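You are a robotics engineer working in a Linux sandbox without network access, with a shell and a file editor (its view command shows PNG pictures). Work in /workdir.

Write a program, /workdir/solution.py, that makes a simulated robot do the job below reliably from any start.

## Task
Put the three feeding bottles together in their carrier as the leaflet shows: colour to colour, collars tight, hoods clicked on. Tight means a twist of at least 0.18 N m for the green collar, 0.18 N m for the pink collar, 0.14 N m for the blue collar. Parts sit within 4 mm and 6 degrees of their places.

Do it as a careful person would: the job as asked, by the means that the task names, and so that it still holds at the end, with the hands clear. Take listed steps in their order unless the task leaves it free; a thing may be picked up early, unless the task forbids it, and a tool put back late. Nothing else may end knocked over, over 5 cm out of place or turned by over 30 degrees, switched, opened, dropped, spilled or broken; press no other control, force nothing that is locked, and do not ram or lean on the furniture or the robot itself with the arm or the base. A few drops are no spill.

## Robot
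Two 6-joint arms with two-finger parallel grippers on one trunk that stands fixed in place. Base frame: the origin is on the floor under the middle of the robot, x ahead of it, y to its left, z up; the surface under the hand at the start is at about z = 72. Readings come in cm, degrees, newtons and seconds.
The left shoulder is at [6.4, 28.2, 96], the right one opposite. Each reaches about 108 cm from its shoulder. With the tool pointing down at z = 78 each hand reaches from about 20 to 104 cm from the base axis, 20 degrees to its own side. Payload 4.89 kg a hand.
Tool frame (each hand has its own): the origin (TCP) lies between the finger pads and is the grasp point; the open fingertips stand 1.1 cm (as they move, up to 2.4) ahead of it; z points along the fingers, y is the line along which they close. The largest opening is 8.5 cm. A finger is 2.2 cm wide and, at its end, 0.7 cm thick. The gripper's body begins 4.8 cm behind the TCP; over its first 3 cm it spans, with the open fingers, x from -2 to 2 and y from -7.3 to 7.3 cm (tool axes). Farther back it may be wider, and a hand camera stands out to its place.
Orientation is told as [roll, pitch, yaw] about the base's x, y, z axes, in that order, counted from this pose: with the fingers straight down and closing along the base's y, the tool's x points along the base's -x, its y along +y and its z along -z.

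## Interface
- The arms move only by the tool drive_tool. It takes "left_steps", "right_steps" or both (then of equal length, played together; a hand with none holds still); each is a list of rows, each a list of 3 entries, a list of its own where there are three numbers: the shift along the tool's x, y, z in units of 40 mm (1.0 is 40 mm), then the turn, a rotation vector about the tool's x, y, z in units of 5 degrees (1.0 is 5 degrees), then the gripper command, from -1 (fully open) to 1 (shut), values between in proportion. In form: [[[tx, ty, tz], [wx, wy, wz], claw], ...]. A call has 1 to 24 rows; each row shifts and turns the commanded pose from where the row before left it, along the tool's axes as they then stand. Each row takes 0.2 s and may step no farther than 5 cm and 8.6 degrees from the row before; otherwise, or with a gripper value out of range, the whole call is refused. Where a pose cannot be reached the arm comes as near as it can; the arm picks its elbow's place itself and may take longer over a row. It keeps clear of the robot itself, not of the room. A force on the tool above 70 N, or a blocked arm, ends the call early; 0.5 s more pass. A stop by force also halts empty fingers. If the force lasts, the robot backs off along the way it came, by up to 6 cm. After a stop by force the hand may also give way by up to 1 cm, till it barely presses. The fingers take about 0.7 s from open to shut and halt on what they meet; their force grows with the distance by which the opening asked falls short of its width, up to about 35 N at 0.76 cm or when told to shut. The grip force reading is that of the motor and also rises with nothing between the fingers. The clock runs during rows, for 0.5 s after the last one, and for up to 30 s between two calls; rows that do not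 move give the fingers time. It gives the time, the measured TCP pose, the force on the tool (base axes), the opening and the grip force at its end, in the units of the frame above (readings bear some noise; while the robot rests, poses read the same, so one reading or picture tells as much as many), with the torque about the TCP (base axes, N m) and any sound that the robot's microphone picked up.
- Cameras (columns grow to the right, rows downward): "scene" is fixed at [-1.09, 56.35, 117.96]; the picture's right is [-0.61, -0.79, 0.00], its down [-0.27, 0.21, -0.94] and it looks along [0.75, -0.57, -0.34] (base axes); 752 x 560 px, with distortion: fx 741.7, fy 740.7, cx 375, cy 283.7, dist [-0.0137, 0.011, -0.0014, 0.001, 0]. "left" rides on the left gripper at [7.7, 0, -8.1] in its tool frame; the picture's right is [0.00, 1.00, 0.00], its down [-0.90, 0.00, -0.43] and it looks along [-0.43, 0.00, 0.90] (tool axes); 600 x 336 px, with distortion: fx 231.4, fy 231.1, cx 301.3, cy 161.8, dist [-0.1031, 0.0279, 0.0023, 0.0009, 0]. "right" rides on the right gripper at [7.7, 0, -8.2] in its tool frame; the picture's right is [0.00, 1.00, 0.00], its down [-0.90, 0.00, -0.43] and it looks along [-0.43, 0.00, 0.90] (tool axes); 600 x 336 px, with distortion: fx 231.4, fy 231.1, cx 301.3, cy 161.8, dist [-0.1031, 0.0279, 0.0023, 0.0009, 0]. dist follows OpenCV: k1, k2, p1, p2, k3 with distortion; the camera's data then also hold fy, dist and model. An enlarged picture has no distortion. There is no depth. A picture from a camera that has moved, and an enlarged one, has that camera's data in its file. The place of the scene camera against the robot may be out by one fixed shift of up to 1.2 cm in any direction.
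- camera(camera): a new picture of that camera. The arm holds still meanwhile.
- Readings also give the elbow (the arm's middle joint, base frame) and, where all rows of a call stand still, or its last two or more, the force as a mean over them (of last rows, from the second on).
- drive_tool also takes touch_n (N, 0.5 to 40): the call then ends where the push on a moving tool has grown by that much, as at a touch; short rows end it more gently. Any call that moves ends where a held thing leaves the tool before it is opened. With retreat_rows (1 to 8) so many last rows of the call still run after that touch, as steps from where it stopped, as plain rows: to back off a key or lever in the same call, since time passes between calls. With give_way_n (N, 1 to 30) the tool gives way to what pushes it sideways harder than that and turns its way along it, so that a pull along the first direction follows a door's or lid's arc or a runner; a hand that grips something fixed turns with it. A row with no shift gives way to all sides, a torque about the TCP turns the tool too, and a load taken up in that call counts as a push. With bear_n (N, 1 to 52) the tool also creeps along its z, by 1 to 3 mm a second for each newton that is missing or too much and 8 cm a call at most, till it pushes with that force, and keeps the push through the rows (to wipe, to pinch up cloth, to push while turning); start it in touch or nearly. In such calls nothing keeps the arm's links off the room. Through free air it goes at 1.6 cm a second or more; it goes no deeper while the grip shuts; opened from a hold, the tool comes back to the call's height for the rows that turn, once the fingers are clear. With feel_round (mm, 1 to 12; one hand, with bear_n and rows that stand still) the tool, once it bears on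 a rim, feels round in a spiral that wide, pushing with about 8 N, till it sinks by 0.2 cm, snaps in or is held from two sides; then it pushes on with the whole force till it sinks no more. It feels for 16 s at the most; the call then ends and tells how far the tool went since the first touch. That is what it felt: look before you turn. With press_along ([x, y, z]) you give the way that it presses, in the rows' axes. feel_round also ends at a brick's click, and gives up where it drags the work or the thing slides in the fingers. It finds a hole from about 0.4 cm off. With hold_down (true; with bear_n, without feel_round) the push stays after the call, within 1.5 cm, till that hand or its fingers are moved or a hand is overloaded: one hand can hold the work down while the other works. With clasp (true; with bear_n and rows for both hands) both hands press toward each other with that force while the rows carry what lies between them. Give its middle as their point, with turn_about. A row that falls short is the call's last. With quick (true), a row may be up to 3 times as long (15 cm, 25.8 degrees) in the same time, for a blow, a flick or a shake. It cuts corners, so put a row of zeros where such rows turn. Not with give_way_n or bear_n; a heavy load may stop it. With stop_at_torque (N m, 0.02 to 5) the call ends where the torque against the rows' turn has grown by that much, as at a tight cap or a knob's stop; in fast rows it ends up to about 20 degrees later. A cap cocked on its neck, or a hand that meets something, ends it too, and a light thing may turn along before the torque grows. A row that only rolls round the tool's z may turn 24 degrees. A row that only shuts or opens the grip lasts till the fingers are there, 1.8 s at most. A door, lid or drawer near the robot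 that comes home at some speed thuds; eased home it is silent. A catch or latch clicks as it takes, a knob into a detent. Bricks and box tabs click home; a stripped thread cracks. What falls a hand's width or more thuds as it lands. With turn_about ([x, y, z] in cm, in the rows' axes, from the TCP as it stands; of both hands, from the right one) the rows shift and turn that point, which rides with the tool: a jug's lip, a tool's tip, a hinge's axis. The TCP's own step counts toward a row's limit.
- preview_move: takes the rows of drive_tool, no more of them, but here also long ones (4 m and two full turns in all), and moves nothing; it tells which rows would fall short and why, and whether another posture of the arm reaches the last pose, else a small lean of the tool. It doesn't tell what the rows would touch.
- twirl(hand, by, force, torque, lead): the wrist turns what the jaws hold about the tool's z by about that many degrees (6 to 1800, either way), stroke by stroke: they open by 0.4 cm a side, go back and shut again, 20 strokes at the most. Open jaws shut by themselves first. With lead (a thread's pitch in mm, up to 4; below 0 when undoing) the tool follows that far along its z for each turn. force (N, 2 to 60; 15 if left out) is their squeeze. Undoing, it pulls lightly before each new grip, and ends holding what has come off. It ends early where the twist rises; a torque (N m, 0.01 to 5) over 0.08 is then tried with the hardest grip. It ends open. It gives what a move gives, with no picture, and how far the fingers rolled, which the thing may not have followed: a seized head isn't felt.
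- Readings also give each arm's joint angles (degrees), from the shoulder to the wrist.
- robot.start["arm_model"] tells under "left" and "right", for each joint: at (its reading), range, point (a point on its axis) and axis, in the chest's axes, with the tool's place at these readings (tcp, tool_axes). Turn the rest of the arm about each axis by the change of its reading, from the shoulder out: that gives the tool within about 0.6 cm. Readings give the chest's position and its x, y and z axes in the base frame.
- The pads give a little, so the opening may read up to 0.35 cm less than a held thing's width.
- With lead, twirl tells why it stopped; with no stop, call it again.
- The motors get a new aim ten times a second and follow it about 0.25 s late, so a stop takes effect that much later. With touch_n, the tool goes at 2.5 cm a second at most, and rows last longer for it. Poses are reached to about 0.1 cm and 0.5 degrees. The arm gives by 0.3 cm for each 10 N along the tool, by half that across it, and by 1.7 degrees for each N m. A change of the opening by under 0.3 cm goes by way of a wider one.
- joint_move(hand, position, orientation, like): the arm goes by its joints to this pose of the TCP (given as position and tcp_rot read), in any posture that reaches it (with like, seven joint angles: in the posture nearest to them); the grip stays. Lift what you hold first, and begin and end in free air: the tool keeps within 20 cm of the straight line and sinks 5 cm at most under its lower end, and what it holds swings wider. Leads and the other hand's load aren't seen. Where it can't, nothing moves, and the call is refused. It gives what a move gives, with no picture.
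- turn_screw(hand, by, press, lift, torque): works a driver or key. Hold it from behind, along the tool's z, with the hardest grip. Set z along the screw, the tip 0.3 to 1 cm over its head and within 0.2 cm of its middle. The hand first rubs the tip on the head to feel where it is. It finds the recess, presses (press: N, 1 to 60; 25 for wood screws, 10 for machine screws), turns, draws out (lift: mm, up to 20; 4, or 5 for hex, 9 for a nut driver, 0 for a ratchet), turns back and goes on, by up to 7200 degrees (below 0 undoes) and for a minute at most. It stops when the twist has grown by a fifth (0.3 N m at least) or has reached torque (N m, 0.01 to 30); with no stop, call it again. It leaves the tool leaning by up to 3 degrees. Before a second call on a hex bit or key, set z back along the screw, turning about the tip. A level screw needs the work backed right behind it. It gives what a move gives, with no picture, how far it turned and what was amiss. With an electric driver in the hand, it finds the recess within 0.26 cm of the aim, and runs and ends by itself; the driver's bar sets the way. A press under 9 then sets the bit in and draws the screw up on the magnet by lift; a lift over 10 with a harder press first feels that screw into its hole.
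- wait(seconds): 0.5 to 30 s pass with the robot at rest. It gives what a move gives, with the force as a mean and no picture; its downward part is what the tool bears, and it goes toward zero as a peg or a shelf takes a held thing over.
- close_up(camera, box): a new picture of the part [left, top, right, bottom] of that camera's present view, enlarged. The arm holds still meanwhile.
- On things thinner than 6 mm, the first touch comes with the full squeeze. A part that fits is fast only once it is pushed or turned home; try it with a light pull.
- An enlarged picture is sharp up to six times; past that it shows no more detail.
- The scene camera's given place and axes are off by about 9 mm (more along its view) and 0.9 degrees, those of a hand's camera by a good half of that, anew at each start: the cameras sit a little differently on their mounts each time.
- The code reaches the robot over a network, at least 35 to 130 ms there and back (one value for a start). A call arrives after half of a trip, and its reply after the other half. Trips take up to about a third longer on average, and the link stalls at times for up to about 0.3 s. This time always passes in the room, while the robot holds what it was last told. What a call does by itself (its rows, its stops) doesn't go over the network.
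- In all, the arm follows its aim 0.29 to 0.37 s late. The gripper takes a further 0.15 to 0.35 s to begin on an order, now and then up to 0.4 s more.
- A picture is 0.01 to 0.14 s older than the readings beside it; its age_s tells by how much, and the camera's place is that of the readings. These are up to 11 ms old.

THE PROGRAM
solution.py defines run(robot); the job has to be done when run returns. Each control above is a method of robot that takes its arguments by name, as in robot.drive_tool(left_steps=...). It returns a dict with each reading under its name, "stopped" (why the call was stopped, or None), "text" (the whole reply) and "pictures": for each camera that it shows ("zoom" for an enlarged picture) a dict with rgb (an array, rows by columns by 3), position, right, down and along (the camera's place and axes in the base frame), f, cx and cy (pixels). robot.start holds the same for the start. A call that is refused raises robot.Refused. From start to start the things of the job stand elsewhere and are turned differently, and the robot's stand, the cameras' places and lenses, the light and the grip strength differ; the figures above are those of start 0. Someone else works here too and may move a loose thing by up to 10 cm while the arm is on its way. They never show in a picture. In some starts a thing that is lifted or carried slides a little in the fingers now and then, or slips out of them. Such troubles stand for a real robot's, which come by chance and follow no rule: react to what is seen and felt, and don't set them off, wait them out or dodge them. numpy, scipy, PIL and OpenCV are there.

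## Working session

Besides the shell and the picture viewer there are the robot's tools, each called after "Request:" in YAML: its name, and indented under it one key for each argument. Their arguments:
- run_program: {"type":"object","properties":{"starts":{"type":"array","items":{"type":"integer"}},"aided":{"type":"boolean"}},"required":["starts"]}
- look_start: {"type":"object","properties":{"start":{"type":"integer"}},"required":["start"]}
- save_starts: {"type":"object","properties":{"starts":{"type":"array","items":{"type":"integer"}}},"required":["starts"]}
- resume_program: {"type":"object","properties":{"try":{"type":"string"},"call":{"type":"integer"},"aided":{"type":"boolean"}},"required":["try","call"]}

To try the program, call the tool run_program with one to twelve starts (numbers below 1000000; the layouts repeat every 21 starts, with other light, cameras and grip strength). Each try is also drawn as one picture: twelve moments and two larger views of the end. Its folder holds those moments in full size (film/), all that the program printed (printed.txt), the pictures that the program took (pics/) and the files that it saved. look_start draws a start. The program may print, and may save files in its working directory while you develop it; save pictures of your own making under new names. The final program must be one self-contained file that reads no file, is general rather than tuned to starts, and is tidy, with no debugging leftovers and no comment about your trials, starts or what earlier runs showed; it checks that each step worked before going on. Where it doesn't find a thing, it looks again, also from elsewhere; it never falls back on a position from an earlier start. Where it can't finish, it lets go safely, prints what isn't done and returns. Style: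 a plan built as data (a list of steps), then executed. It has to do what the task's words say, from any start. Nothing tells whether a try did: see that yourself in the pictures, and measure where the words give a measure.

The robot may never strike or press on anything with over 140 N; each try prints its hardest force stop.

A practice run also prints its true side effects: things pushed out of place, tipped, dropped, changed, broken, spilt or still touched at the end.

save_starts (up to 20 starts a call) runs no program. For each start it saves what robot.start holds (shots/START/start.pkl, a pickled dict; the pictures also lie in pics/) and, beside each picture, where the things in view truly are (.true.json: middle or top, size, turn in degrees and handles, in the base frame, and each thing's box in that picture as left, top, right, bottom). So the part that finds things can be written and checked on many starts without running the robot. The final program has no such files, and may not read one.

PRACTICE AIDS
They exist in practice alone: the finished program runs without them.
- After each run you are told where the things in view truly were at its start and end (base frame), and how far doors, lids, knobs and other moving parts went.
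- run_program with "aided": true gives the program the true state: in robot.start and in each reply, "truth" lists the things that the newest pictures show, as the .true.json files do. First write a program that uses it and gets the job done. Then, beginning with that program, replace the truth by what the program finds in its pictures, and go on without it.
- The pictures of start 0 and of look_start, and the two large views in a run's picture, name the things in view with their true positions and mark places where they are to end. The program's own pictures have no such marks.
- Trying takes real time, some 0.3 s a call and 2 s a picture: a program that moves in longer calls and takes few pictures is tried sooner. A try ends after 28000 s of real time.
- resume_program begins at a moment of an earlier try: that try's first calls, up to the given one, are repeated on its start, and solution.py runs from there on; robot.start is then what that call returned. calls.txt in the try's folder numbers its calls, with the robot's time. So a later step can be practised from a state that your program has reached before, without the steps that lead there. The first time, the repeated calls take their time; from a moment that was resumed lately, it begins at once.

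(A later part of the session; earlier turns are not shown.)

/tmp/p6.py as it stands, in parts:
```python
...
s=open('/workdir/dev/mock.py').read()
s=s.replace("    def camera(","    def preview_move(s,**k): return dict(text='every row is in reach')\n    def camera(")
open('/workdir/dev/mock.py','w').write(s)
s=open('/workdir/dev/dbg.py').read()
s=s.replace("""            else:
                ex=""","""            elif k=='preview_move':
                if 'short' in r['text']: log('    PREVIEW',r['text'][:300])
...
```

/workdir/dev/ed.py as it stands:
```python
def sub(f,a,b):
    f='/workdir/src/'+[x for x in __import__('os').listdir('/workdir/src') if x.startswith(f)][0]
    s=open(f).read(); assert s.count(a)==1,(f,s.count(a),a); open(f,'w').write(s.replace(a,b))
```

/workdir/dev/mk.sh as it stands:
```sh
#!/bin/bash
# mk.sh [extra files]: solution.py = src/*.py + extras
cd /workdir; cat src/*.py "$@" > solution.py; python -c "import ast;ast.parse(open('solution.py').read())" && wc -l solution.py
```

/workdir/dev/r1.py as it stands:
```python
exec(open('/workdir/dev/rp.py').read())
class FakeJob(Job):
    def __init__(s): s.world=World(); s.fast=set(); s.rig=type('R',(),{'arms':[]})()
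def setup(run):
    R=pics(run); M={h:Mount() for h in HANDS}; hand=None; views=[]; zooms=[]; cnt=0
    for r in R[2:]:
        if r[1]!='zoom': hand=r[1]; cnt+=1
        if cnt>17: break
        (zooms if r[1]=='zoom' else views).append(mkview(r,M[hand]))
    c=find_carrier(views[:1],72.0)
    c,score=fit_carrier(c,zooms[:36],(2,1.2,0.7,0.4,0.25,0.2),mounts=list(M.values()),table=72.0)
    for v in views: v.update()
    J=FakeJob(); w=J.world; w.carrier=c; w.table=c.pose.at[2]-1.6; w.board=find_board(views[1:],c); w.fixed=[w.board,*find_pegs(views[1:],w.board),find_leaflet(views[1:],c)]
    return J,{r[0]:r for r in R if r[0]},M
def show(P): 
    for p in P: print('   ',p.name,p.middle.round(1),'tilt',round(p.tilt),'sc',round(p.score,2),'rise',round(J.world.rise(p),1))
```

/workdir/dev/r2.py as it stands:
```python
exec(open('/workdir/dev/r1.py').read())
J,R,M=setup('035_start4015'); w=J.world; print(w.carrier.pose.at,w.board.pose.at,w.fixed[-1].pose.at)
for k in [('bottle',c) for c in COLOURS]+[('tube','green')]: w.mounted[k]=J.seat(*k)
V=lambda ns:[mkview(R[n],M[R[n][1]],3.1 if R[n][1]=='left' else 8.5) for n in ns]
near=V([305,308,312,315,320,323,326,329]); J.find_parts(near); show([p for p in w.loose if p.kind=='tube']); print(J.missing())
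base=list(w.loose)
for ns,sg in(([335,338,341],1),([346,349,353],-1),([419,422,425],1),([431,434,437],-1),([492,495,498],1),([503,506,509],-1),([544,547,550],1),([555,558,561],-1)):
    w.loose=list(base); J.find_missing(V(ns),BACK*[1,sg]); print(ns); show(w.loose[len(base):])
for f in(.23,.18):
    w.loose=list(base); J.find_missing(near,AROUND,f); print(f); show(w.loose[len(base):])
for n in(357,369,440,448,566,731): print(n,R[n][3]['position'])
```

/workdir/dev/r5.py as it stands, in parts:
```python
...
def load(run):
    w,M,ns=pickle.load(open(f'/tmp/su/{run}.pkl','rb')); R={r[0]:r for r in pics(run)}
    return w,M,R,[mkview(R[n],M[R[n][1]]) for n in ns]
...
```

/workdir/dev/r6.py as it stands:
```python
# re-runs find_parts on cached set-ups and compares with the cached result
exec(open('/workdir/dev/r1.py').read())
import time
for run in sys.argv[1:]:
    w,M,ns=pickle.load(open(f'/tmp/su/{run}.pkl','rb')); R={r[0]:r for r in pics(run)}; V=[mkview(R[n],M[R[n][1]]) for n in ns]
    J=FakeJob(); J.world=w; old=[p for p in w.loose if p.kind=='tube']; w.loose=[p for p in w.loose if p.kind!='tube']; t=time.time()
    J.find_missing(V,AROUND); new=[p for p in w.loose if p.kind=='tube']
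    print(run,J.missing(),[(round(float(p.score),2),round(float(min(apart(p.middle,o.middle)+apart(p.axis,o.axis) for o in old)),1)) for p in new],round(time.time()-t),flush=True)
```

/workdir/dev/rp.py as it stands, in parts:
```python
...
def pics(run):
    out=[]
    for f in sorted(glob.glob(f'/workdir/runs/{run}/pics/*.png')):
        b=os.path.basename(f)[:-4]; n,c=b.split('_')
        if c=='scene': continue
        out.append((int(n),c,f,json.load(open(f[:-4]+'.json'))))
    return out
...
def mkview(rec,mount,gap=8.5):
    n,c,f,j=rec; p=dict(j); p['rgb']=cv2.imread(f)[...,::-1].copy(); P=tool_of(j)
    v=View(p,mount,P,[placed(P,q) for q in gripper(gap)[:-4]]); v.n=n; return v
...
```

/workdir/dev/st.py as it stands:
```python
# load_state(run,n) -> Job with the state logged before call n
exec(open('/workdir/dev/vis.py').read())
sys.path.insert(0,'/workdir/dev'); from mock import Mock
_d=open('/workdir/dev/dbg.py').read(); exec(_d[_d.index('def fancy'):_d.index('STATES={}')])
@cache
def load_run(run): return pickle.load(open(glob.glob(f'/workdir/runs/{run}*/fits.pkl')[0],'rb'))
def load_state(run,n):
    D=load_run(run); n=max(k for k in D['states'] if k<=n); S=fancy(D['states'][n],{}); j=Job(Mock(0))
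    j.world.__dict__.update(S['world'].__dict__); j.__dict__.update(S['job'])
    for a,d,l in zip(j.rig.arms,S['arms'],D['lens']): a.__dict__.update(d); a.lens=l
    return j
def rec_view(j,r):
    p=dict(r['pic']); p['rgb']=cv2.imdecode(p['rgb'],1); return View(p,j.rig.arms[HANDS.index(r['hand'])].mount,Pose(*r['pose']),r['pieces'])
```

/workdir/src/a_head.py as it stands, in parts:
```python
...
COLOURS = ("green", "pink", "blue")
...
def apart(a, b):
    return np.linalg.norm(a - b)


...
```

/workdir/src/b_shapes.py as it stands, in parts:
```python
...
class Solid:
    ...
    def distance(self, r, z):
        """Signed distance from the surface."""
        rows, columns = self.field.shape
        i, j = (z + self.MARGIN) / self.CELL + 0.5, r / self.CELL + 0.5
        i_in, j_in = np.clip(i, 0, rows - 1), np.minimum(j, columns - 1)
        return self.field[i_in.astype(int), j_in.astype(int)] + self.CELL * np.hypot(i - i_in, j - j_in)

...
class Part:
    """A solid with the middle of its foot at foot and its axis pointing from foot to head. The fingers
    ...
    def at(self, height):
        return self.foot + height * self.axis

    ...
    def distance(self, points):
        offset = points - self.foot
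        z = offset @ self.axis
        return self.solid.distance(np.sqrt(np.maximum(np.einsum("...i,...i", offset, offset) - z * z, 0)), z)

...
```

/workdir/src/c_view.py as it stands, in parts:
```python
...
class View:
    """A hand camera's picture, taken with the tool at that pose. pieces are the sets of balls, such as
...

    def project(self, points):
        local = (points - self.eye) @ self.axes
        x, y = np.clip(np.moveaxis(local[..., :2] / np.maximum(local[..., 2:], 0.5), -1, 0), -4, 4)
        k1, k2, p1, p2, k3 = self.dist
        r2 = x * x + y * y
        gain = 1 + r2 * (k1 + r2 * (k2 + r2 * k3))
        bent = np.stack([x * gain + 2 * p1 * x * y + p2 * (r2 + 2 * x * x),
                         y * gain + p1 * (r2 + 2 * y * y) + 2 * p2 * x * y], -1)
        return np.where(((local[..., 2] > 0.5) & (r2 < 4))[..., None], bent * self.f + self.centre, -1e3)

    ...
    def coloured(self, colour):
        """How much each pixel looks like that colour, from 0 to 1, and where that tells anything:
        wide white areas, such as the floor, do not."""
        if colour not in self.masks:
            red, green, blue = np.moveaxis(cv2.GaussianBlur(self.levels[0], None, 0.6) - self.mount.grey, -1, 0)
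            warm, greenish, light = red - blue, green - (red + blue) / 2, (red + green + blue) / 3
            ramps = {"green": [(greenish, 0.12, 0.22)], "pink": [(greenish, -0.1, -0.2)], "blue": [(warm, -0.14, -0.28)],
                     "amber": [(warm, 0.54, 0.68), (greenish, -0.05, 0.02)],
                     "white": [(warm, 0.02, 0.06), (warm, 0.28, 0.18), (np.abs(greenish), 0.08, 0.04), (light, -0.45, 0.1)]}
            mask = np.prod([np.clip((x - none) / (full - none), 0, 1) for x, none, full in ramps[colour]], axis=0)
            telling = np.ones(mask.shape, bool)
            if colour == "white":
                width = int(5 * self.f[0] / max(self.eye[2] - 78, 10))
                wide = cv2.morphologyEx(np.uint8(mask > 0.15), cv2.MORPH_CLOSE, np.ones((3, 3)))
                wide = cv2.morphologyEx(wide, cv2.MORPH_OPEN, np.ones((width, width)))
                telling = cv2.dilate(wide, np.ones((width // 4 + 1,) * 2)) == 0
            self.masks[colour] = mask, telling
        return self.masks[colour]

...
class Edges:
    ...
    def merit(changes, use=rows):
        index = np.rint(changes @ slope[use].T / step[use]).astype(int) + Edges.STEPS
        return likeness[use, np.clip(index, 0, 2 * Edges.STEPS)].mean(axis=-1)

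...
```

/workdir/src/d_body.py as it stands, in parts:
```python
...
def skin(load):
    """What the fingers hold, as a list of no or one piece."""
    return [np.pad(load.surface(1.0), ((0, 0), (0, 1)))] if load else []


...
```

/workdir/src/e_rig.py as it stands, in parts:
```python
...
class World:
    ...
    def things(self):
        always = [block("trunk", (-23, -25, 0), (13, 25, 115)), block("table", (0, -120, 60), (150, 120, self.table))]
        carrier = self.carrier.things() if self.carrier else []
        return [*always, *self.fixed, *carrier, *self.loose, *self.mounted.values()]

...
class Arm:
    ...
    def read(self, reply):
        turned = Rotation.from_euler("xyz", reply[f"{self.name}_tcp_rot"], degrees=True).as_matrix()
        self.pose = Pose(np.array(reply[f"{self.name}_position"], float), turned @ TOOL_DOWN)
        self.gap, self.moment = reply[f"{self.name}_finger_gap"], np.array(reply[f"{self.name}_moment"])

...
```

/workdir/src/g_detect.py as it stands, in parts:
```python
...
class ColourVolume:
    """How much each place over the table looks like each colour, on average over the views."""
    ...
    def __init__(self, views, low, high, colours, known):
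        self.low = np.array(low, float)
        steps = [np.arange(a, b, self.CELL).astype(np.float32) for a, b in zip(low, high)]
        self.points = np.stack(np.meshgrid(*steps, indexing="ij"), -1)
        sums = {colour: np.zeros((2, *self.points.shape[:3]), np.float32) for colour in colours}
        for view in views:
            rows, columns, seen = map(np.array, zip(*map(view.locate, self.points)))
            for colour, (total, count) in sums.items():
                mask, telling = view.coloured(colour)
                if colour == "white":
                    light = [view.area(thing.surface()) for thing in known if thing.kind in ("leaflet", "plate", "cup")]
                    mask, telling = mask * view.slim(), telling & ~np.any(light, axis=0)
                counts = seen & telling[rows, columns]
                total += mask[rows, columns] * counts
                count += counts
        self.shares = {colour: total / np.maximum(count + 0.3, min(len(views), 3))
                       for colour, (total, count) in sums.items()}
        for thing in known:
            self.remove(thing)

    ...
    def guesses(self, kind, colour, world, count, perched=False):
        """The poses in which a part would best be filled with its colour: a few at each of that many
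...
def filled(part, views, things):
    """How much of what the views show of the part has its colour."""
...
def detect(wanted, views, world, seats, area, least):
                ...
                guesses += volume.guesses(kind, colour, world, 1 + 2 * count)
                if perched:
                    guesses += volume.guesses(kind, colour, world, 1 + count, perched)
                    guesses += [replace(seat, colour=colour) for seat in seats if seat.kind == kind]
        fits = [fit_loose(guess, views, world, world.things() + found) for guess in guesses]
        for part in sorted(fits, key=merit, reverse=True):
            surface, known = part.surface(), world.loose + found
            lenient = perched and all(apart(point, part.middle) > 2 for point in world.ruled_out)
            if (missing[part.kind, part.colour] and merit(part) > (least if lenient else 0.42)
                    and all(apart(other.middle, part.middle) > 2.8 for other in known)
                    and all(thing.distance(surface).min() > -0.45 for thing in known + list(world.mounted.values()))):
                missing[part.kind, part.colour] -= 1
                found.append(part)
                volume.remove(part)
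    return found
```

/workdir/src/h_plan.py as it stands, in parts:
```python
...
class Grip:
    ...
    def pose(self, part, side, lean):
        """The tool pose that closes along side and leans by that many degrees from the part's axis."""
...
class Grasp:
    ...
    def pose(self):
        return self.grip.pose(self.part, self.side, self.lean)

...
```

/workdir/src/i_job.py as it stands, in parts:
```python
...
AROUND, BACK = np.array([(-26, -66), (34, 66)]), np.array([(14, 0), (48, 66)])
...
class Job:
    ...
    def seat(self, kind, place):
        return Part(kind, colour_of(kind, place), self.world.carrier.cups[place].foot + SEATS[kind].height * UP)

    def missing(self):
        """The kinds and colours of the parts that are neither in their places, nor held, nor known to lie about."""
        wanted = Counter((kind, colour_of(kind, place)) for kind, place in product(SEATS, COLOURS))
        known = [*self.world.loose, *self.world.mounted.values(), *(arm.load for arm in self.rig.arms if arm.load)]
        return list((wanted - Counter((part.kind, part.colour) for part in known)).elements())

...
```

View /workdir/dev/o.png

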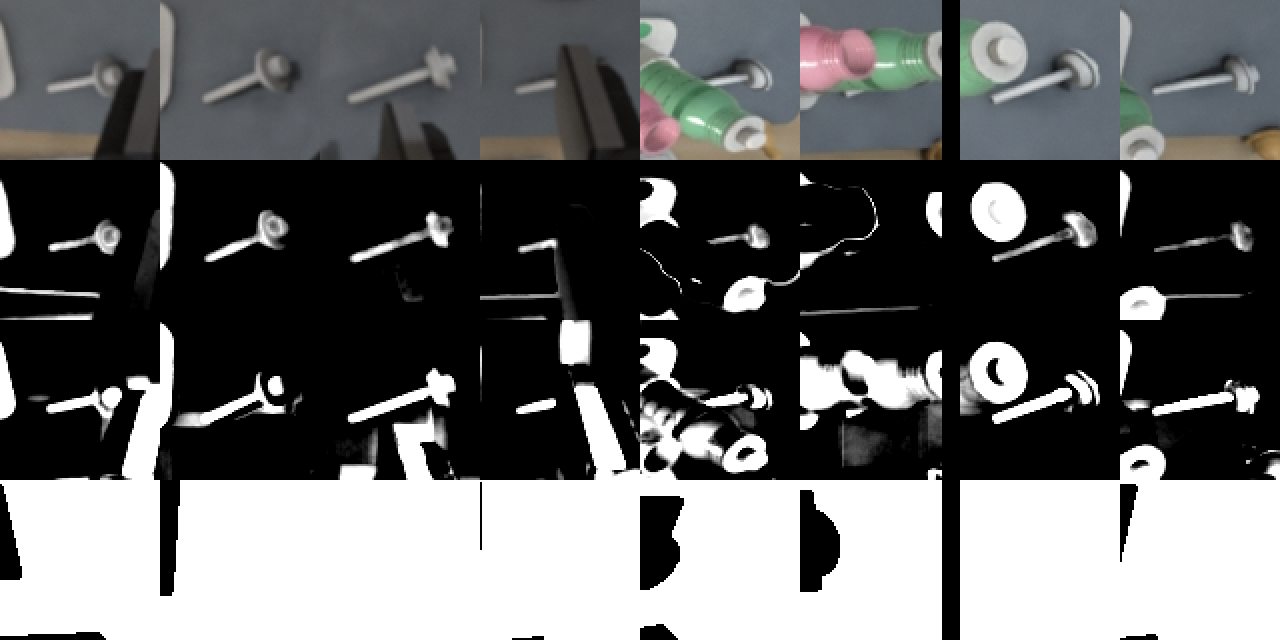

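```bash
cd /workdir; cat > /tmp/e.py <<'EOF'
exec(open('/workdir/dev/ed.py').read())
sub('g','''        for view in views:
            rows, columns, seen = map(np.array, zip(*map(view.locate, self.points)))
''','''        in_the_way = [piece for thing in known if isinstance(thing, Part) for piece in skin(thing)]
        for view in views:
            rows, columns, seen = map(np.array, zip(*map(view.past(in_the_way).locate, self.points)))
''')
sub('c','''    def project(self, points):''','''    def past(self, pieces):
        """The view with these pieces in its way as well."""
        view = copy(self)
        view.pieces, view.cover = [*self.pieces, *pieces], None
        return view

    def project(self, points):''')
EOF
python /tmp/e.py
cat > dev/r7.py <<'EOF'
exec(open('/workdir/dev/r1.py').read())
MODE=[None]; _c=View.coloured
def coloured(s,colour):
    m,t=_c(s,colour)
    if colour=='white' and MODE[0]:
        red, green, blue = np.moveaxis(cv2.GaussianBlur(s.levels[0], None, 0.6) - s.mount.grey, -1, 0)
        warm, greenish, light = red - blue, green - (red + blue) / 2, (red + green + blue) / 3
        m=np.prod([np.clip((x - none) / (full - none), 0, 1) for x, none, full in [(warm,*MODE[0]),(warm, 0.28, 0.18), (np.abs(greenish), 0.08, 0.04), (light, -0.45, 0.1)]],axis=0)
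    return m,t
View.coloured=coloured
for run in sys.argv[1:]:
    w,M,ns=pickle.load(open(f'/tmp/su/{run.rstrip("x")}.pkl','rb')); R={r[0]:r for r in pics(run.rstrip("x"))}; V=[mkview(R[n],M[R[n][1]]) for n in ns]; lay=int(run.rstrip("x").split('start')[1])%21
    T=[Part(*a) for a in pickle.load(open(f'/workdir/dev/worlds/{lay}.pkl','rb'))['parts'] if a[0]=='tube'] if lay<20 else [p for p in w.loose if p.kind=='tube']
    w.loose=[p for p in w.loose if p.kind!='tube']
    if run.endswith('x'):
        J=FakeJob(); J.world=w; T=T[:1]
        for k in [('bottle',c) for c in COLOURS]+[('tube','green')]: w.mounted[k]=J.seat(*k)
        w.loose=[p for p in w.loose if p.kind!='bottle']
        V=[mkview(R[n],M[R[n][1]],3.1 if R[n][1]=='left' else 8.5) for n in [305,308,312,315,320,323,326,329]]
    else: w.loose=[]
    c=w.board.pose.at[:2]+AROUND; out=[]
    for MODE[0] in(None,(-.02,.03),(-.08,-.02)):
        vol=ColourVolume(V,[*c.min(0),w.table+.25],[*c.max(0),84],{'white'},w.things()); G=vol.guesses('tube','white',w,9)
        best=[max([g.score for g in G if apart(g.middle,t.middle)<3] or [0]) for t in T]; false=max([g.score for g in G if min(apart(g.middle,t.middle) for t in T)>6] or [0])
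        out.append(f'true {min(best):.2f} false {false:.2f} fill {min(filled(t,V,w.things()) for t in T):.2f}')
    print(run,' | '.join(out),flush=True)
EOF
(echo 035_start4015x; tail -40 /tmp/runs.txt) | OMP_NUM_THREADS=1 xargs -P2 -n11 python dev/r7.py 2>&1 | sort
```

```text
025_start49 true 0.57 false 0.00 fill 0.82 | true 0.58 false 0.00 fill 0.84 | true 0.58 false 0.35 fill 0.84
026_start1010 true 0.51 false 0.00 fill 0.73 | true 0.56 false 0.00 fill 0.82 | true 0.57 false 0.49 fill 0.82
026_start1017 true 0.55 false 0.31 fill 0.83 | true 0.55 false 0.31 fill 0.83 | true 0.55 false 0.38 fill 0.83
026_start1021 true 0.56 false 0.40 fill 0.76 | true 0.56 false 0.40 fill 0.76 | true 0.56 false 0.56 fill 0.76
026_start1022 true 0.62 false 0.37 fill 0.77 | true 0.68 false 0.54 fill 0.86 | true 0.68 false 0.56 fill 0.86
026_start1023 true 0.57 false 0.38 fill 0.72 | true 0.61 false 0.38 fill 0.78 | true 0.61 false 0.38 fill 0.78
026_start1026 true 0.40 false 0.38 fill 0.64 | true 0.40 false 0.38 fill 0.64 | true 0.40 false 0.45 fill 0.64
026_start1027 true 0.56 false 0.00 fill 0.67 | true 0.57 false 0.00 fill 0.68 | true 0.57 false 0.47 fill 0.68
026_start20 true 0.59 false 0.00 fill 0.76 | true 0.59 false 0.00 fill 0.76 | true 0.59 false 0.32 fill 0.76
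027_start1008 true 0.57 false 0.00 fill 0.63 | true 0.58 false 0.31 fill 0.63 | true 0.58 false 0.44 fill 0.63
027_start1009 true 0.45 false 0.30 fill 0.69 | true 0.46 false 0.34 fill 0.70 | true 0.46 false 0.49 fill 0.70
027_start1012 true 0.61 false 0.00 fill 0.81 | true 0.61 false 0.00 fill 0.81 | true 0.61 false 0.36 fill 0.81
027_start1013 true 0.52 false 0.38 fill 0.68 | true 0.56 false 0.40 fill 0.75 | true 0.57 false 0.44 fill 0.77
027_start1014 true 0.82 false 0.41 fill 0.87 | true 0.82 false 0.41 fill 0.87 | true 0.82 false 0.44 fill 0.87
027_start1018 true 0.61 false 0.00 fill 0.74 | true 0.62 false 0.30 fill 0.75 | true 0.62 false 0.34 fill 0.76
027_start1020 true 0.54 false 0.31 fill 0.75 | true 0.58 false 0.31 fill 0.80 | true 0.59 false 0.36 fill 0.80
027_start1024 true 0.55 false 0.37 fill 0.86 | true 0.55 false 0.38 fill 0.86 | true 0.55 false 0.52 fill 0.86
031_start3004 true 0.47 false 0.00 fill 0.71 | true 0.47 false 0.00 fill 0.72 | true 0.47 false 0.49 fill 0.72
031_start3006 true 0.79 false 0.43 fill 0.80 | true 0.79 false 0.45 fill 0.80 | true 0.79 false 0.58 fill 0.80
031_start3008 true 0.53 false 0.31 fill 0.71 | true 0.55 false 0.32 fill 0.74 | true 0.56 false 0.42 fill 0.76
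031_start3010 true 0.57 false 0.37 fill 0.82 | true 0.58 false 0.37 fill 0.86 | true 0.58 false 0.37 fill 0.87
031_start3012 true 0.56 false 0.42 fill 0.81 | true 0.56 false 0.42 fill 0.81 | true 0.56 false 0.57 fill 0.81
031_start3014 true 0.55 false 0.38 fill 0.79 | true 0.55 false 0.38 fill 0.79 | true 0.56 false 0.57 fill 0.79
031_start3016 true 0.58 false 0.46 fill 0.78 | true 0.58 false 0.46 fill 0.78 | true 0.58 false 0.53 fill 0.78
034_start3007 true 0.60 false 0.32 fill 0.76 | true 0.61 false 0.32 fill 0.76 | true 0.61 false 0.54 fill 0.76
034_start3009 true 0.71 false 0.51 fill 0.78 | true 0.71 false 0.51 fill 0.78 | true 0.71 false 0.53 fill 0.78
034_start3013 true 0.56 false 0.00 fill 0.68 | true 0.63 false 0.00 fill 0.73 | true 0.63 false 0.37 fill 0.73
034_start3015 true 0.60 false 0.35 fill 0.83 | true 0.61 false 0.36 fill 0.83 | true 0.61 false 0.36 fill 0.83
034_start3017 true 0.52 false 0.00 fill 0.78 | true 0.53 false 0.00 fill 0.79 | true 0.57 false 0.40 fill 0.79
034_start3019 true 0.62 false 0.36 fill 0.82 | true 0.63 false 0.36 fill 0.85 | true 0.63 false 0.48 fill 0.85
034_start3021 true 0.43 false 0.00 fill 0.66 | true 0.43 false 0.00 fill 0.66 | true 0.43 false 0.51 fill 0.66
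034_start3023 true 0.58 false 0.00 fill 0.73 | true 0.58 false 0.00 fill 0.73 | true 0.59 false 0.36 fill 0.73
035_start4011 true 0.62 false 0.31 fill 0.68 | true 0.63 false 0.31 fill 0.68 | true 0.63 false 0.47 fill 0.68
035_start4012 true 0.44 false 0.33 fill 0.65 | true 0.46 false 0.41 fill 0.67 | true 0.46 false 0.52 fill 0.68
035_start4013 true 0.56 false 0.00 fill 0.82 | true 0.58 false 0.00 fill 0.83 | true 0.58 false 0.36 fill 0.83
035_start4014 true 0.75 false 0.40 fill 0.79 | true 0.75 false 0.41 fill 0.79 | true 0.75 false 0.42 fill 0.79
035_start4015 true 0.43 false 0.00 fill 0.54 | true 0.56 false 0.00 fill 0.72 | true 0.56 false 0.00 fill 0.72
035_start4015x true 0.34 false 0.00 fill 0.25 | true 0.54 false 0.37 fill 0.42 | true 0.55 false 0.38 fill 0.53
035_start4016 true 0.54 false 0.36 fill 0.68 | true 0.56 false 0.36 fill 0.72 | true 0.58 false 0.46 fill 0.74
035_start4017 true 0.76 false 0.51 fill 0.80 | true 0.76 false 0.51 fill 0.80 | true 0.76 false 0.54 fill 0.80
035_start4018 true 0.54 false 0.33 fill 0.77 | true 0.55 false 0.33 fill 0.80 | true 0.55 false 0.36 fill 0.81
```

```bash
cd /workdir; cat > /tmp/e.py <<'EOF'
exec(open('/workdir/dev/ed.py').read())
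sub('c','(warm, 0.02, 0.06), (warm, 0.28','(warm, -0.02, 0.03), (warm, 0.28')
sub('g','''            if (missing[part.kind, part.colour] and merit(part) > (least if lenient else 0.42)
''','''            if (missing[part.kind, part.colour] and merit(part) > (least if lenient else 0.42)
                    and min(thing.distance(surface).min() for thing in world.things() + found) < 0.6
''')
EOF
python /tmp/e.py; python dev/r2.py 2>&1 | head -20; (cat /tmp/runs.txt | OMP_NUM_THREADS=1 xargs -P2 -n11 python dev/r6.py > /tmp/r6.txt 2>&1 ); awk '{print}' /tmp/r6.txt | grep -v '\[\] \[(0\.[0-9]*, 0\.[01]), (0\.[0-9]*, 0\.[01]), (0\.[0-9]*, 0\.[01])\]'; wc -l /tmp/r6.txt; awk 'length>126' src/*.py
```

```text
[59.547  2.088 73.558] [53.537  2.041 72.958] [81.327  2.9   85.208]
    white tube [61.  23.2 74.2] tilt 80 sc 0.53 rise 0.0
[('tube', 'white')]
[335, 338, 341]
[346, 349, 353]
[419, 422, 425]
[431, 434, 437]
[492, 495, 498]
[503, 506, 509]
[544, 547, 550]
[555, 558, 561]
0.23
0.18
357 [93.06, -47.09, 87.23]
369 [98.02, -58.97, 97.75]
440 [105.52, -42.54, 95.67]
448 [93.7, -30.58, 91.0]
566 [104.09, -32.64, 93.32]
731 [94.45, 73.79, 91.95]
027_start1008 [('tube', 'white')] [(0.4, 0.0), (0.39, 0.0)] 5
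027_start1013 [] [(0.63, 18.9), (0.58, 0.0), (0.45, 0.0)] 5
031_start3008 [('tube', 'white')] [(0.59, 0.0), (0.46, 0.0)] 5
034_start3023 [('tube', 'white')] [(0.6, 0.0), (0.52, 0.0)] 6
035_start4012 [('tube', 'white')] [(0.56, 0.0), (0.42, 0.0)] 6
035_start4015 [] [(0.56, 24.0), (0.44, 0.0), (0.38, 12.9)] 4
034_start3019 [('tube', 'white')] [(0.58, 0.0), (0.49, 0.0)] 4
65 /tmp/r6.txt
```

```bash
cd /workdir; wc -l /tmp/runs.txt; cat > /tmp/c.py <<'EOF'
exec(open('/workdir/dev/r1.py').read())
for run in ('031_start3008','034_start3023','035_start4012','027_start1008'):
    w,M,ns=pickle.load(open(f'/tmp/su/{run}.pkl','rb')); R={r[0]:r for r in pics(run)}; V=[mkview(R[n],M[R[n][1]]) for n in ns]
    J=FakeJob(); J.world=w; old=[p for p in w.loose if p.kind=='tube']; w.loose=[p for p in w.loose if p.kind!='tube']; print(run); show(old)
    c=w.board.pose.at[:2]+AROUND
    vol=ColourVolume(V,[*c.min(0),w.table+.25],[*c.max(0),86],{'white'},w.things()); G=vol.guesses('tube','white',w,7); print('guesses'); show(G)
    for t in old: print([round(float(filled(t,[v],w.things())),2) for v in V],[(p.name,round(apart(p.middle,t.middle),1)) for p in w.loose if apart(p.middle,t.middle)<9])
EOF
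python /tmp/c.py
```

```text
65 /tmp/runs.txt
031_start3008
    white tube [57.9 19.7 74.2] tilt 80 sc 0.67 rise 0.1
    white tube [44.4  5.8 73.7] tilt 88 sc 0.58 rise 0.0
    white tube [40.5 19.  76.3] tilt 0 sc 0.44 rise 0.0
guesses
    white tube [40.5 18.9 76.3] tilt 0 sc 0.62 rise 0.0
    white tube [44.   5.9 74.1] tilt 79 sc 0.54 rise 0.0
    white tube [44.   9.9 74.1] tilt 79 sc 0.5 rise 0.0
    white tube [40.5  5.9 73.1] tilt 79 sc 0.47 rise -0.8
    white tube [45.   7.9 74.1] tilt 79 sc 0.47 rise 0.0
    white tube [40.5  9.9 73.1] tilt 79 sc 0.45 rise -0.1
    white tube [39.5  8.4 73.1] tilt 79 sc 0.4 rise -0.0
    white tube [ 68.  -72.6  73.1] tilt 79 sc 0.32 rise -0.0
    white tube [ 70.5 -74.1  73.1] tilt 79 sc 0.31 rise -0.0
    white tube [ 72.5 -73.6  73.1] tilt 79 sc 0.31 rise -0.0
[0.96, 0.91, 0.96, 0.95, 0.96, 0.87, 0.94, 0.82] []
[0.87, 0.67, 0.84, 0.91, 0.82, 0.85, 0.93, 0.92] []
[0.89, 0.6, 0.82, 0.81, 0.0, 0.4, 0.85, 0.26] []
034_start3023
    white tube [63.5 15.  74.3] tilt 78 sc 0.62 rise 0.1
    white tube [68.3 36.1 74.2] tilt 78 sc 0.6 rise 0.2
    white tube [52.7 37.7 73.3] tilt 80 sc 0.52 rise 0.1
guesses
    white tube [68.5 36.1 74.2] tilt 79 sc 0.66 rise -0.0
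    white tube [71.  36.1 74.2] tilt 79 sc 0.54 rise -0.0
    white tube [67.  33.1 74.2] tilt 79 sc 0.52 rise -0.0
    white tube [69.5 31.1 74.2] tilt 79 sc 0.52 rise 0.0
    white tube [52.5 38.1 73.2] tilt 79 sc 0.58 rise -0.0
    white tube [57.  38.1 74.2] tilt 79 sc 0.49 rise 0.0
    white tube [52.5 41.6 73.2] tilt 79 sc 0.46 rise -0.9
    white tube [54.5 42.6 73.1] tilt 79 sc 0.42 rise -1.0
    white tube [72.  32.1 74.2] tilt 79 sc 0.47 rise -0.0
    white tube [57.  41.6 73.2] tilt 79 sc 0.43 rise -0.7
    white tube [66.5 27.1 77.4] tilt 0 sc 0.35 rise 0.0
    white tube [66.5 30.6 74.2] tilt 79 sc 0.31 rise -0.0
    white tube [62.  12.1 77.4] tilt 0 sc 0.33 rise 0.0
    white tube [64.5 11.6 74.2] tilt 79 sc 0.32 rise -0.0
    white tube [60.5 14.6 74.1] tilt 79 sc 0.32 rise -0.0
[0.82, 0.81, 0.99, 0.95, 0.97, 0.97, 1.0, 0.98] [('amber teat', np.float64(6.6))]
[0.92, 0.93, 0.97, 0.95, 0.9, 0.91, 0.96, 0.93] []
[0.85, 0.62, 0.85, 0.58, 0.0, 0.8, 0.79, 0.64] []
035_start4012
    white tube [51.6  7.  74.2] tilt 79 sc 0.63 rise 0.1
    white tube [62.8 27.2 74.3] tilt 78 sc 0.55 rise 0.1
    white tube [71.2 37.1 76.3] tilt 0 sc 0.41 rise -0.0
guesses
    white tube [71.  37.  76.3] tilt 0 sc 0.82 rise -0.0
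    white tube [63.  27.  74.1] tilt 79 sc 0.61 rise -0.0
    white tube [60.5 24.5 74.1] tilt 79 sc 0.46 rise -0.0
    white tube [65.5 26.  74.1] tilt 79 sc 0.46 rise -0.0
    white tube [63.  22.  74.1] tilt 79 sc 0.45 rise -0.0
    white tube [65.  22.  74.1] tilt 79 sc 0.43 rise -0.0
    white tube [ 77.  -22.   74.1] tilt 79 sc 0.42 rise -0.0
    white tube [ 77.  -25.   74.1] tilt 79 sc 0.37 rise -0.0
    white tube [ 78.  -26.   74.1] tilt 79 sc 0.34 rise -0.0
    white tube [ 73.5 -25.   74.1] tilt 79 sc 0.34 rise -0.0
    white tube [ 71.  -13.5  77.3] tilt 0 sc 0.41 rise -0.0
    white tube [49.5  9.5 74.1] tilt 79 sc 0.39 rise -0.0
    white tube [51.5  6.5 74.1] tilt 79 sc 0.37 rise -0.0
    white tube [50.5 11.  74.1] tilt 79 sc 0.35 rise -0.0
    white tube [50.   5.  74.1] tilt 79 sc 0.34 rise -0.0
    white tube [ 71.  -19.5  77.3] tilt 0 sc 0.35 rise -0.0
[0.94, 0.68, 0.97, 0.99, 0.99, 0.99, 0.99, 0.99] []
[0.97, 0.89, 0.9, 0.93, 0.78, 0.0, 0.73, 0.81] [('amber teat', np.float64(8.0))]
[0.84, 1.0, 0.78, 0.8, 0.0, 0.0, 0.0, 0.02] []
027_start1008
    white tube [73.8 17.6 74.3] tilt 80 sc 0.56 rise 0.2
    white tube [52.1 24.6 76.3] tilt 0 sc 0.39 rise 0.0
    white tube [77.2 36.1 76.3] tilt 0 sc 0.39 rise 0.0
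guesses
    white tube [51.9 24.5 76.3] tilt 0 sc 0.69 rise 0.0
    white tube [77.4 36.  76.3] tilt 0 sc 0.61 rise 0.0
[0.91, 0.87, 0.8, 0.94, 0.92, 0.89, 0.93, 0.96] []
[0.9, 0.76, 0.8, 0.45, 0.0, 0.0, 0.59, 0.02] [('amber teat', np.float64(7.7))]
[0.78, 1.0, 0.32, 0.7, 0.0, 0.0, 0.0, 0.03] []
```

```bash
cd /workdir; cat > /tmp/e.py <<'EOF'
exec(open('/workdir/dev/ed.py').read())
sub('c','np.uint8(mask > 0.15)','np.uint8((mask > 0.15) & (warm > 0.03))')
EOF
python /tmp/e.py; python dev/r2.py 2>&1 | head -14; (cat /tmp/runs.txt | OMP_NUM_THREADS=1 xargs -P2 -n11 python dev/r6.py > /tmp/r6.txt 2>&1 ); awk '{print}' /tmp/r6.txt | grep -v '\[\] \[(0\.[0-9]*, 0\.[01]), (0\.[0-9]*, 0\.[01]), (0\.[0-9]*, 0\.[01])\]'; wc -l /tmp/r6.txt; awk 'length>126' src/*.py
```

```text
[59.547  2.088 73.558] [53.537  2.041 72.958] [81.327  2.9   85.208]
    white tube [61.  23.2 74.2] tilt 80 sc 0.53 rise 0.0
[('tube', 'white')]
[335, 338, 341]
[346, 349, 353]
[419, 422, 425]
[431, 434, 437]
[492, 495, 498]
[503, 506, 509]
[544, 547, 550]
[555, 558, 561]
0.23
0.18
357 [93.06, -47.09, 87.23]
027_start1013 [] [(0.63, 18.9), (0.58, 0.0), (0.45, 0.0)] 4
035_start4015 [] [(0.56, 24.0), (0.44, 0.0), (0.38, 12.9)] 4
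65 /tmp/r6.txt
```

```bash
cd /workdir; cat dev/c11.py; grep -c ">survey" runs/03[1-4]*/log.txt
```

```text
# re-run find_parts on recorded set-up / survey views
exec(open('/workdir/dev/st.py').read())
for arg in sys.argv[1:]:
    load_run.cache_clear()
    run,n=arg.split(':'); n=int(n); D=load_run(run); first=min(D['states'])
    nxt=first if n==0 else min(k for k in D['states'] if k>n); j=load_state(run,nxt); j.fast=set(); old=list(j.world.loose); nm=len(j.world.mounted)
    R=[r for r in D['all'] if n<r['n']<=nxt and not r['zoom']]
    V=[rec_view(j,r) for r in R]; V=[v for v in V if v.eye[2]>j.world.table+32][-8:] if n==0 else V[:8]
    if n==0: V=[rec_view(j,r) for r in R[-16:]]; V=[v for v in V if v.eye[2]>j.world.table+32]
    tops=[j.world.stack(c)[-1] for c in COLOURS]
    ev=[(p.kind,round(float(filled(p,V,j.world.things())),2),round(fit(p,V,(0.2,),j.world.things(),lean=0).score,2)) for p in tops if p.kind!='cup']
    t=time.time(); j.find_parts(V); m0=j.missing(); j.find_missing(V,AROUND,.25); ev=m0
    d=[min([apart(p.middle,q.middle)+apart(p.axis,q.axis) for q in j.world.loose if q.name==p.name] or [99]) for p in old]
    print(arg,len(V),'found',len(j.world.loose),'of',len(old),'mounted',len(j.world.mounted),nm,'maxd',round(max(d),2),'minsc',round(min(p.score for p in j.world.loose),2),'missing',j.missing(),ev,f'{time.time()-t:.0f}s',flush=True)
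    if max(d)>1:
        for p,e in zip(old,d):
            if e>1: print('  old',p.name,p.middle,round(p.tilt),round(p.score,2),'new',[(q.middle.round(1),round(q.tilt),round(q.score,2)) for q in j.world.loose if q.name==p.name])
        tile([draw(v,j.world.loose,1) for v in V],2,f'/workdir/dev/o_{run[-1]}.png')
runs/031_start3004/log.txt:3
runs/031_start3006/log.txt:8
runs/031_start3008/log.txt:6
runs/031_start3010/log.txt:6
runs/031_start3012/log.txt:2
runs/031_start3014/log.txt:6
runs/031_start3016/log.txt:12
runs/032_start3004/log.txt:11
runs/033_start3005/log.txt:6
runs/033_start3011/log.txt:6
runs/034_start3007/log.txt:1
runs/034_start3009/log.txt:9
runs/034_start3013/log.txt:4
runs/034_start3015/log.txt:5
runs/034_start3017/log.txt:3
runs/034_start3019/log.txt:4
runs/034_start3021/log.txt:3
runs/034_start3023/log.txt:3
```

```bash
cd /workdir; for f in runs/031_*/log.txt runs/033_*/log.txt runs/034_*/log.txt; do r=$(basename $(dirname $f)); grep -o ">survey #[0-9]*" $f | head -4 | sed "s/>survey #/$r:/"; done > /tmp/sv.txt; wc -l /tmp/sv.txt; cat /tmp/sv.txt | OMP_NUM_THREADS=1 timeout 560 xargs -P2 -n4 python dev/c11.py > /tmp/sv_out.txt 2>&1; cut -c1-220 /tmp/sv_out.txt
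```

```text
59 /tmp/sv.txt
031_start3004:471 8 found 4 of 4 mounted 11 11 maxd 0.44 minsc 0.45 missing [] [] 5s
031_start3006:444 8 found 6 of 6 mounted 8 8 maxd 0.35 minsc 0.44 missing [('teat', 'amber')] [('teat', 'amber')] 12s
031_start3004:514 8 found 4 of 4 mounted 11 11 maxd 2.53 minsc 0.45 missing [] [] 7s
  old blue collar [63.016 -5.193 75.206] 31 0.6 new [(array([63.3, -5.3, 74.8]), 149, np.float32(0.61))]
031_start3004:592 8 found 4 of 4 mounted 11 11 maxd 0.05 minsc 0.48 missing [] [] 6s
031_start3006:648 8 found 6 of 6 mounted 8 8 maxd 0.36 minsc 0.45 missing [('teat', 'amber')] [('teat', 'amber')] 12s
031_start3006:318 8 found 8 of 9 mounted 6 6 maxd 4.51 minsc 0.43 missing [('teat', 'amber')] [('teat', 'amber')] 15s
  old amber teat [ 62.367 -20.829  75.184] 74 0.32 new [(array([31.7,  5.7, 74.3]), 19, np.float32(0.57)), (array([ 64.5, -18.9,  74.5]), 33, np.float32(0.51))]
031_start3006:852 8 found 6 of 6 mounted 8 8 maxd 0.35 minsc 0.45 missing [('teat', 'amber')] [('teat', 'amber')] 12s
031_start3008:314 8 found 11 of 11 mounted 4 4 maxd 0.19 minsc 0.52 missing [] [] 16s
031_start3008:262 8 found 10 of 11 mounted 5 4 maxd 30.76 minsc 0.52 missing [] [] 16s
  old white tube [64.522 -8.059 81.631] 1 0.57 new [(array([58. , 19.7, 74.3]), 80, np.float32(0.63))]
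031_start3008:500 8 found 7 of 7 mounted 8 8 maxd 0.17 minsc 0.56 missing [] [] 12s
031_start3008:904 8 found 3 of 3 mounted 12 12 maxd 0.2 minsc 0.45 missing [] [] 4s
Traceback (most recent call last):
  File "/workdir/dev/c11.py", line 11, in <module>
    ev=[(p.kind,round(float(filled(p,V,j.world.things())),2),round(fit(p,V,(0.2,),j.world.things(),lean=0).score,2)) for p in tops if p.kind!='cup']
                            ~~~~~~^^^^^^^^^^^^^^^^^^^^^^
  File "/workdir/src/g_detect.py", line 85, in filled
    shares = np.concatenate(shares)
ValueError: need at least one array to concatenate
031_start3010:166 8 found 13 of 14 mounted 2 1 maxd 99 minsc 0.44 missing [] [] 18s
031_start3012:425 8 found 7 of 7 mounted 8 8 maxd 0.1 minsc 0.38 missing [] [] 12s
  old pink bottle [64.526 -7.982 79.116] 0 0.54 new []
031_start3010:209 8 found 14 of 14 mounted 1 1 maxd 0.36 minsc 0.45 missing [] [] 15s
031_start3014:245 8 found 11 of 11 mounted 4 4 maxd 0.18 minsc 0.48 missing [] [] 13s
031_start3014:813 8 found 3 of 3 mounted 12 12 maxd 0.03 minsc 0.57 missing [] [] 4s
031_start3010:339 8 found 11 of 12 mounted 4 3 maxd 21.97 minsc 0.44 missing [] [] 13s
031_start3014:857 8 found 3 of 3 mounted 12 12 maxd 0.07 minsc 0.57 missing [] [] 4s
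031_start3014:930 8 found 2 of 2 mounted 13 13 maxd 0.24 minsc 0.44 missing [] [] 5s
  old white tube [64.572  0.277 81.669] 1 0.61 new [(array([49. , 11.7, 74.3]), 80, np.float32(0.59)), (array([50.8, 21.4, 74.4]), 81, np.float32(0.58))]
031_start3012:146 8 found 14 of 14 mounted 1 1 maxd 0.17 minsc 0.36 missing [] [] 16s
031_start3016:175 8 found 12 of 13 mounted 3 2 maxd 99 minsc 0.45 missing [] [] 18s
031_start3016:474 8 found 8 of 8 mounted 7 7 maxd 0.1 minsc 0.45 missing [] [] 11s
  old blue bottle [ 54.494 -16.127  79.111] 0 0.5 new []
031_start3016:216 8 found 13 of 13 mounted 2 2 maxd 0.05 minsc 0.45 missing [] [] 13s
033_start3005:111 8 found 15 of 15 mounted 0 0 maxd 0.1 minsc 0.45 missing [] [] 15s
031_start3016:362 8 found 10 of 10 mounted 5 5 maxd 0.06 minsc 0.52 missing [] [] 11s
033_start3005:161 8 found 15 of 15 mounted 0 0 maxd 2.6 minsc 0.45 missing [] [] 16s
033_start3005:239 8 found 15 of 15 mounted 0 0 maxd 2.6 minsc 0.44 missing [] [] 16s
  old pink collar [68.292 33.626 74.733] 16 0.61 new [(array([68.4, 33.5, 74.1]), 180, np.float32(0.63))]
033_start3005:206 8 found 15 of 15 mounted 0 0 maxd 0.06 minsc 0.45 missing [] [] 12s
  old pink collar [68.287 33.634 74.726] 15 0.61 new [(array([68.4, 33.6, 74.1]), 180, np.float32(0.63))]
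033_start3011:111 8 found 15 of 15 mounted 0 0 maxd 0.11 minsc 0.36 missing [] [] 22s
033_start3011:251 8 found 15 of 15 mounted 0 0 maxd 0.11 minsc 0.37 missing [] [] 24s
033_start3011:158 8 found 15 of 15 mounted 0 0 maxd 0.07 minsc 0.36 missing [] [] 21s
034_start3007:243 8 found 10 of 11 mounted 4 4 maxd 66.53 minsc 0.39 missing [('tube', 'white')] [('tube', 'white')] 20s
033_start3011:205 8 found 15 of 15 mounted 0 0 maxd 0.08 minsc 0.37 missing [] [] 20s
  old white tube [107.625  68.701  72.893] 82 0.32 new [(array([61.1, 23.1, 74.3]), 79, np.float32(0.62))]
034_start3009:149 8 found 14 of 14 mounted 1 1 maxd 0.07 minsc 0.42 missing [] [] 15s
034_start3009:275 8 found 13 of 13 mounted 2 2 maxd 0.09 minsc 0.42 missing [] [] 15s
034_start3009:195 8 found 14 of 14 mounted 1 1 maxd 0.07 minsc 0.42 missing [] [] 16s
034_start3013:576 8 found 4 of 4 mounted 11 11 maxd 0.06 minsc 0.47 missing [] [] 8s
034_start3009:327 8 found 13 of 13 mounted 2 2 maxd 0.06 minsc 0.44 missing [] [] 14s
034_start3013:622 8 found 4 of 4 mounted 11 11 maxd 0.04 minsc 0.55 missing [] [] 6s
034_start3013:143 8 found 14 of 14 mounted 1 1 maxd 0.08 minsc 0.46 missing [] [] 16s
034_start3015:171 8 found 13 of 13 mounted 2 2 maxd 0.1 minsc 0.39 missing [] [] 15s
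034_start3013:401 8 found 8 of 8 mounted 7 7 maxd 0.35 minsc 0.41 missing [] [] 11s
034_start3015:227 8 found 12 of 12 mounted 3 3 maxd 0.09 minsc 0.39 missing [] [] 14s
034_start3015:334 8 found 10 of 10 mounted 5 5 maxd 0.08 minsc 0.39 missing [] [] 14s
034_start3017:481 8 found 7 of 7 mounted 8 8 maxd 0.18 minsc 0.48 missing [] [] 10s
034_start3015:842 8 found 1 of 1 mounted 14 14 maxd 0.05 minsc 0.43 missing [] [] 4s
034_start3019:452 8 found 4 of 4 mounted 11 11 maxd 0.03 minsc 0.42 missing [] [] 6s
034_start3019:778 8 found 1 of 1 mounted 14 14 maxd 0.03 minsc 0.55 missing [] [] 3s
034_start3019:822 8 found 1 of 1 mounted 14 14 maxd 0.03 minsc 0.47 missing [] [] 3s
034_start3019:864 8 found 1 of 1 mounted 14 14 maxd 0.1 minsc 0.57 missing [] [] 2s
034_start3017:145 8 found 14 of 14 mounted 1 1 maxd 0.07 minsc 0.44 missing [] [] 15s
034_start3017:399 8 found 8 of 8 mounted 7 7 maxd 0.11 minsc 0.46 missing [] [] 10s
034_start3021:112 8 found 15 of 15 mounted 0 0 maxd 0.29 minsc 0.37 missing [] [] 18s
034_start3023:113 8 found 15 of 15 mounted 0 0 maxd 0.07 minsc 0.45 missing [] [] 16s
034_start3021:249 8 found 12 of 12 mounted 3 3 maxd 0.09 minsc 0.44 missing [] [] 12s
034_start3023:315 8 found 10 of 10 mounted 5 5 maxd 0.09 minsc 0.49 missing [] [] 10s
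034_start3021:420 8 found 8 of 8 mounted 7 7 maxd 0.09 minsc 0.52 missing [] [] 9s
034_start3023:492 8 found 6 of 6 mounted 9 9 maxd 0.08 minsc 0.64 missing [] [] 6s
```

```bash
cd /workdir; OMP_NUM_THREADS=1 python dev/sim.py 3 2>&1 | tail -5; dev/mk.sh dev/dbg.py; cp -r src dev/src_ctx10a
```

```text
The green collar is tight at 0.43 N m.
The pink collar is tight at 0.43 N m.
The blue collar is tight at 0.37 N m.
All three bottles are put together.
== 3 seated 15 calls 411 t 933 hits {} cpu 30
2165 solution.py
```

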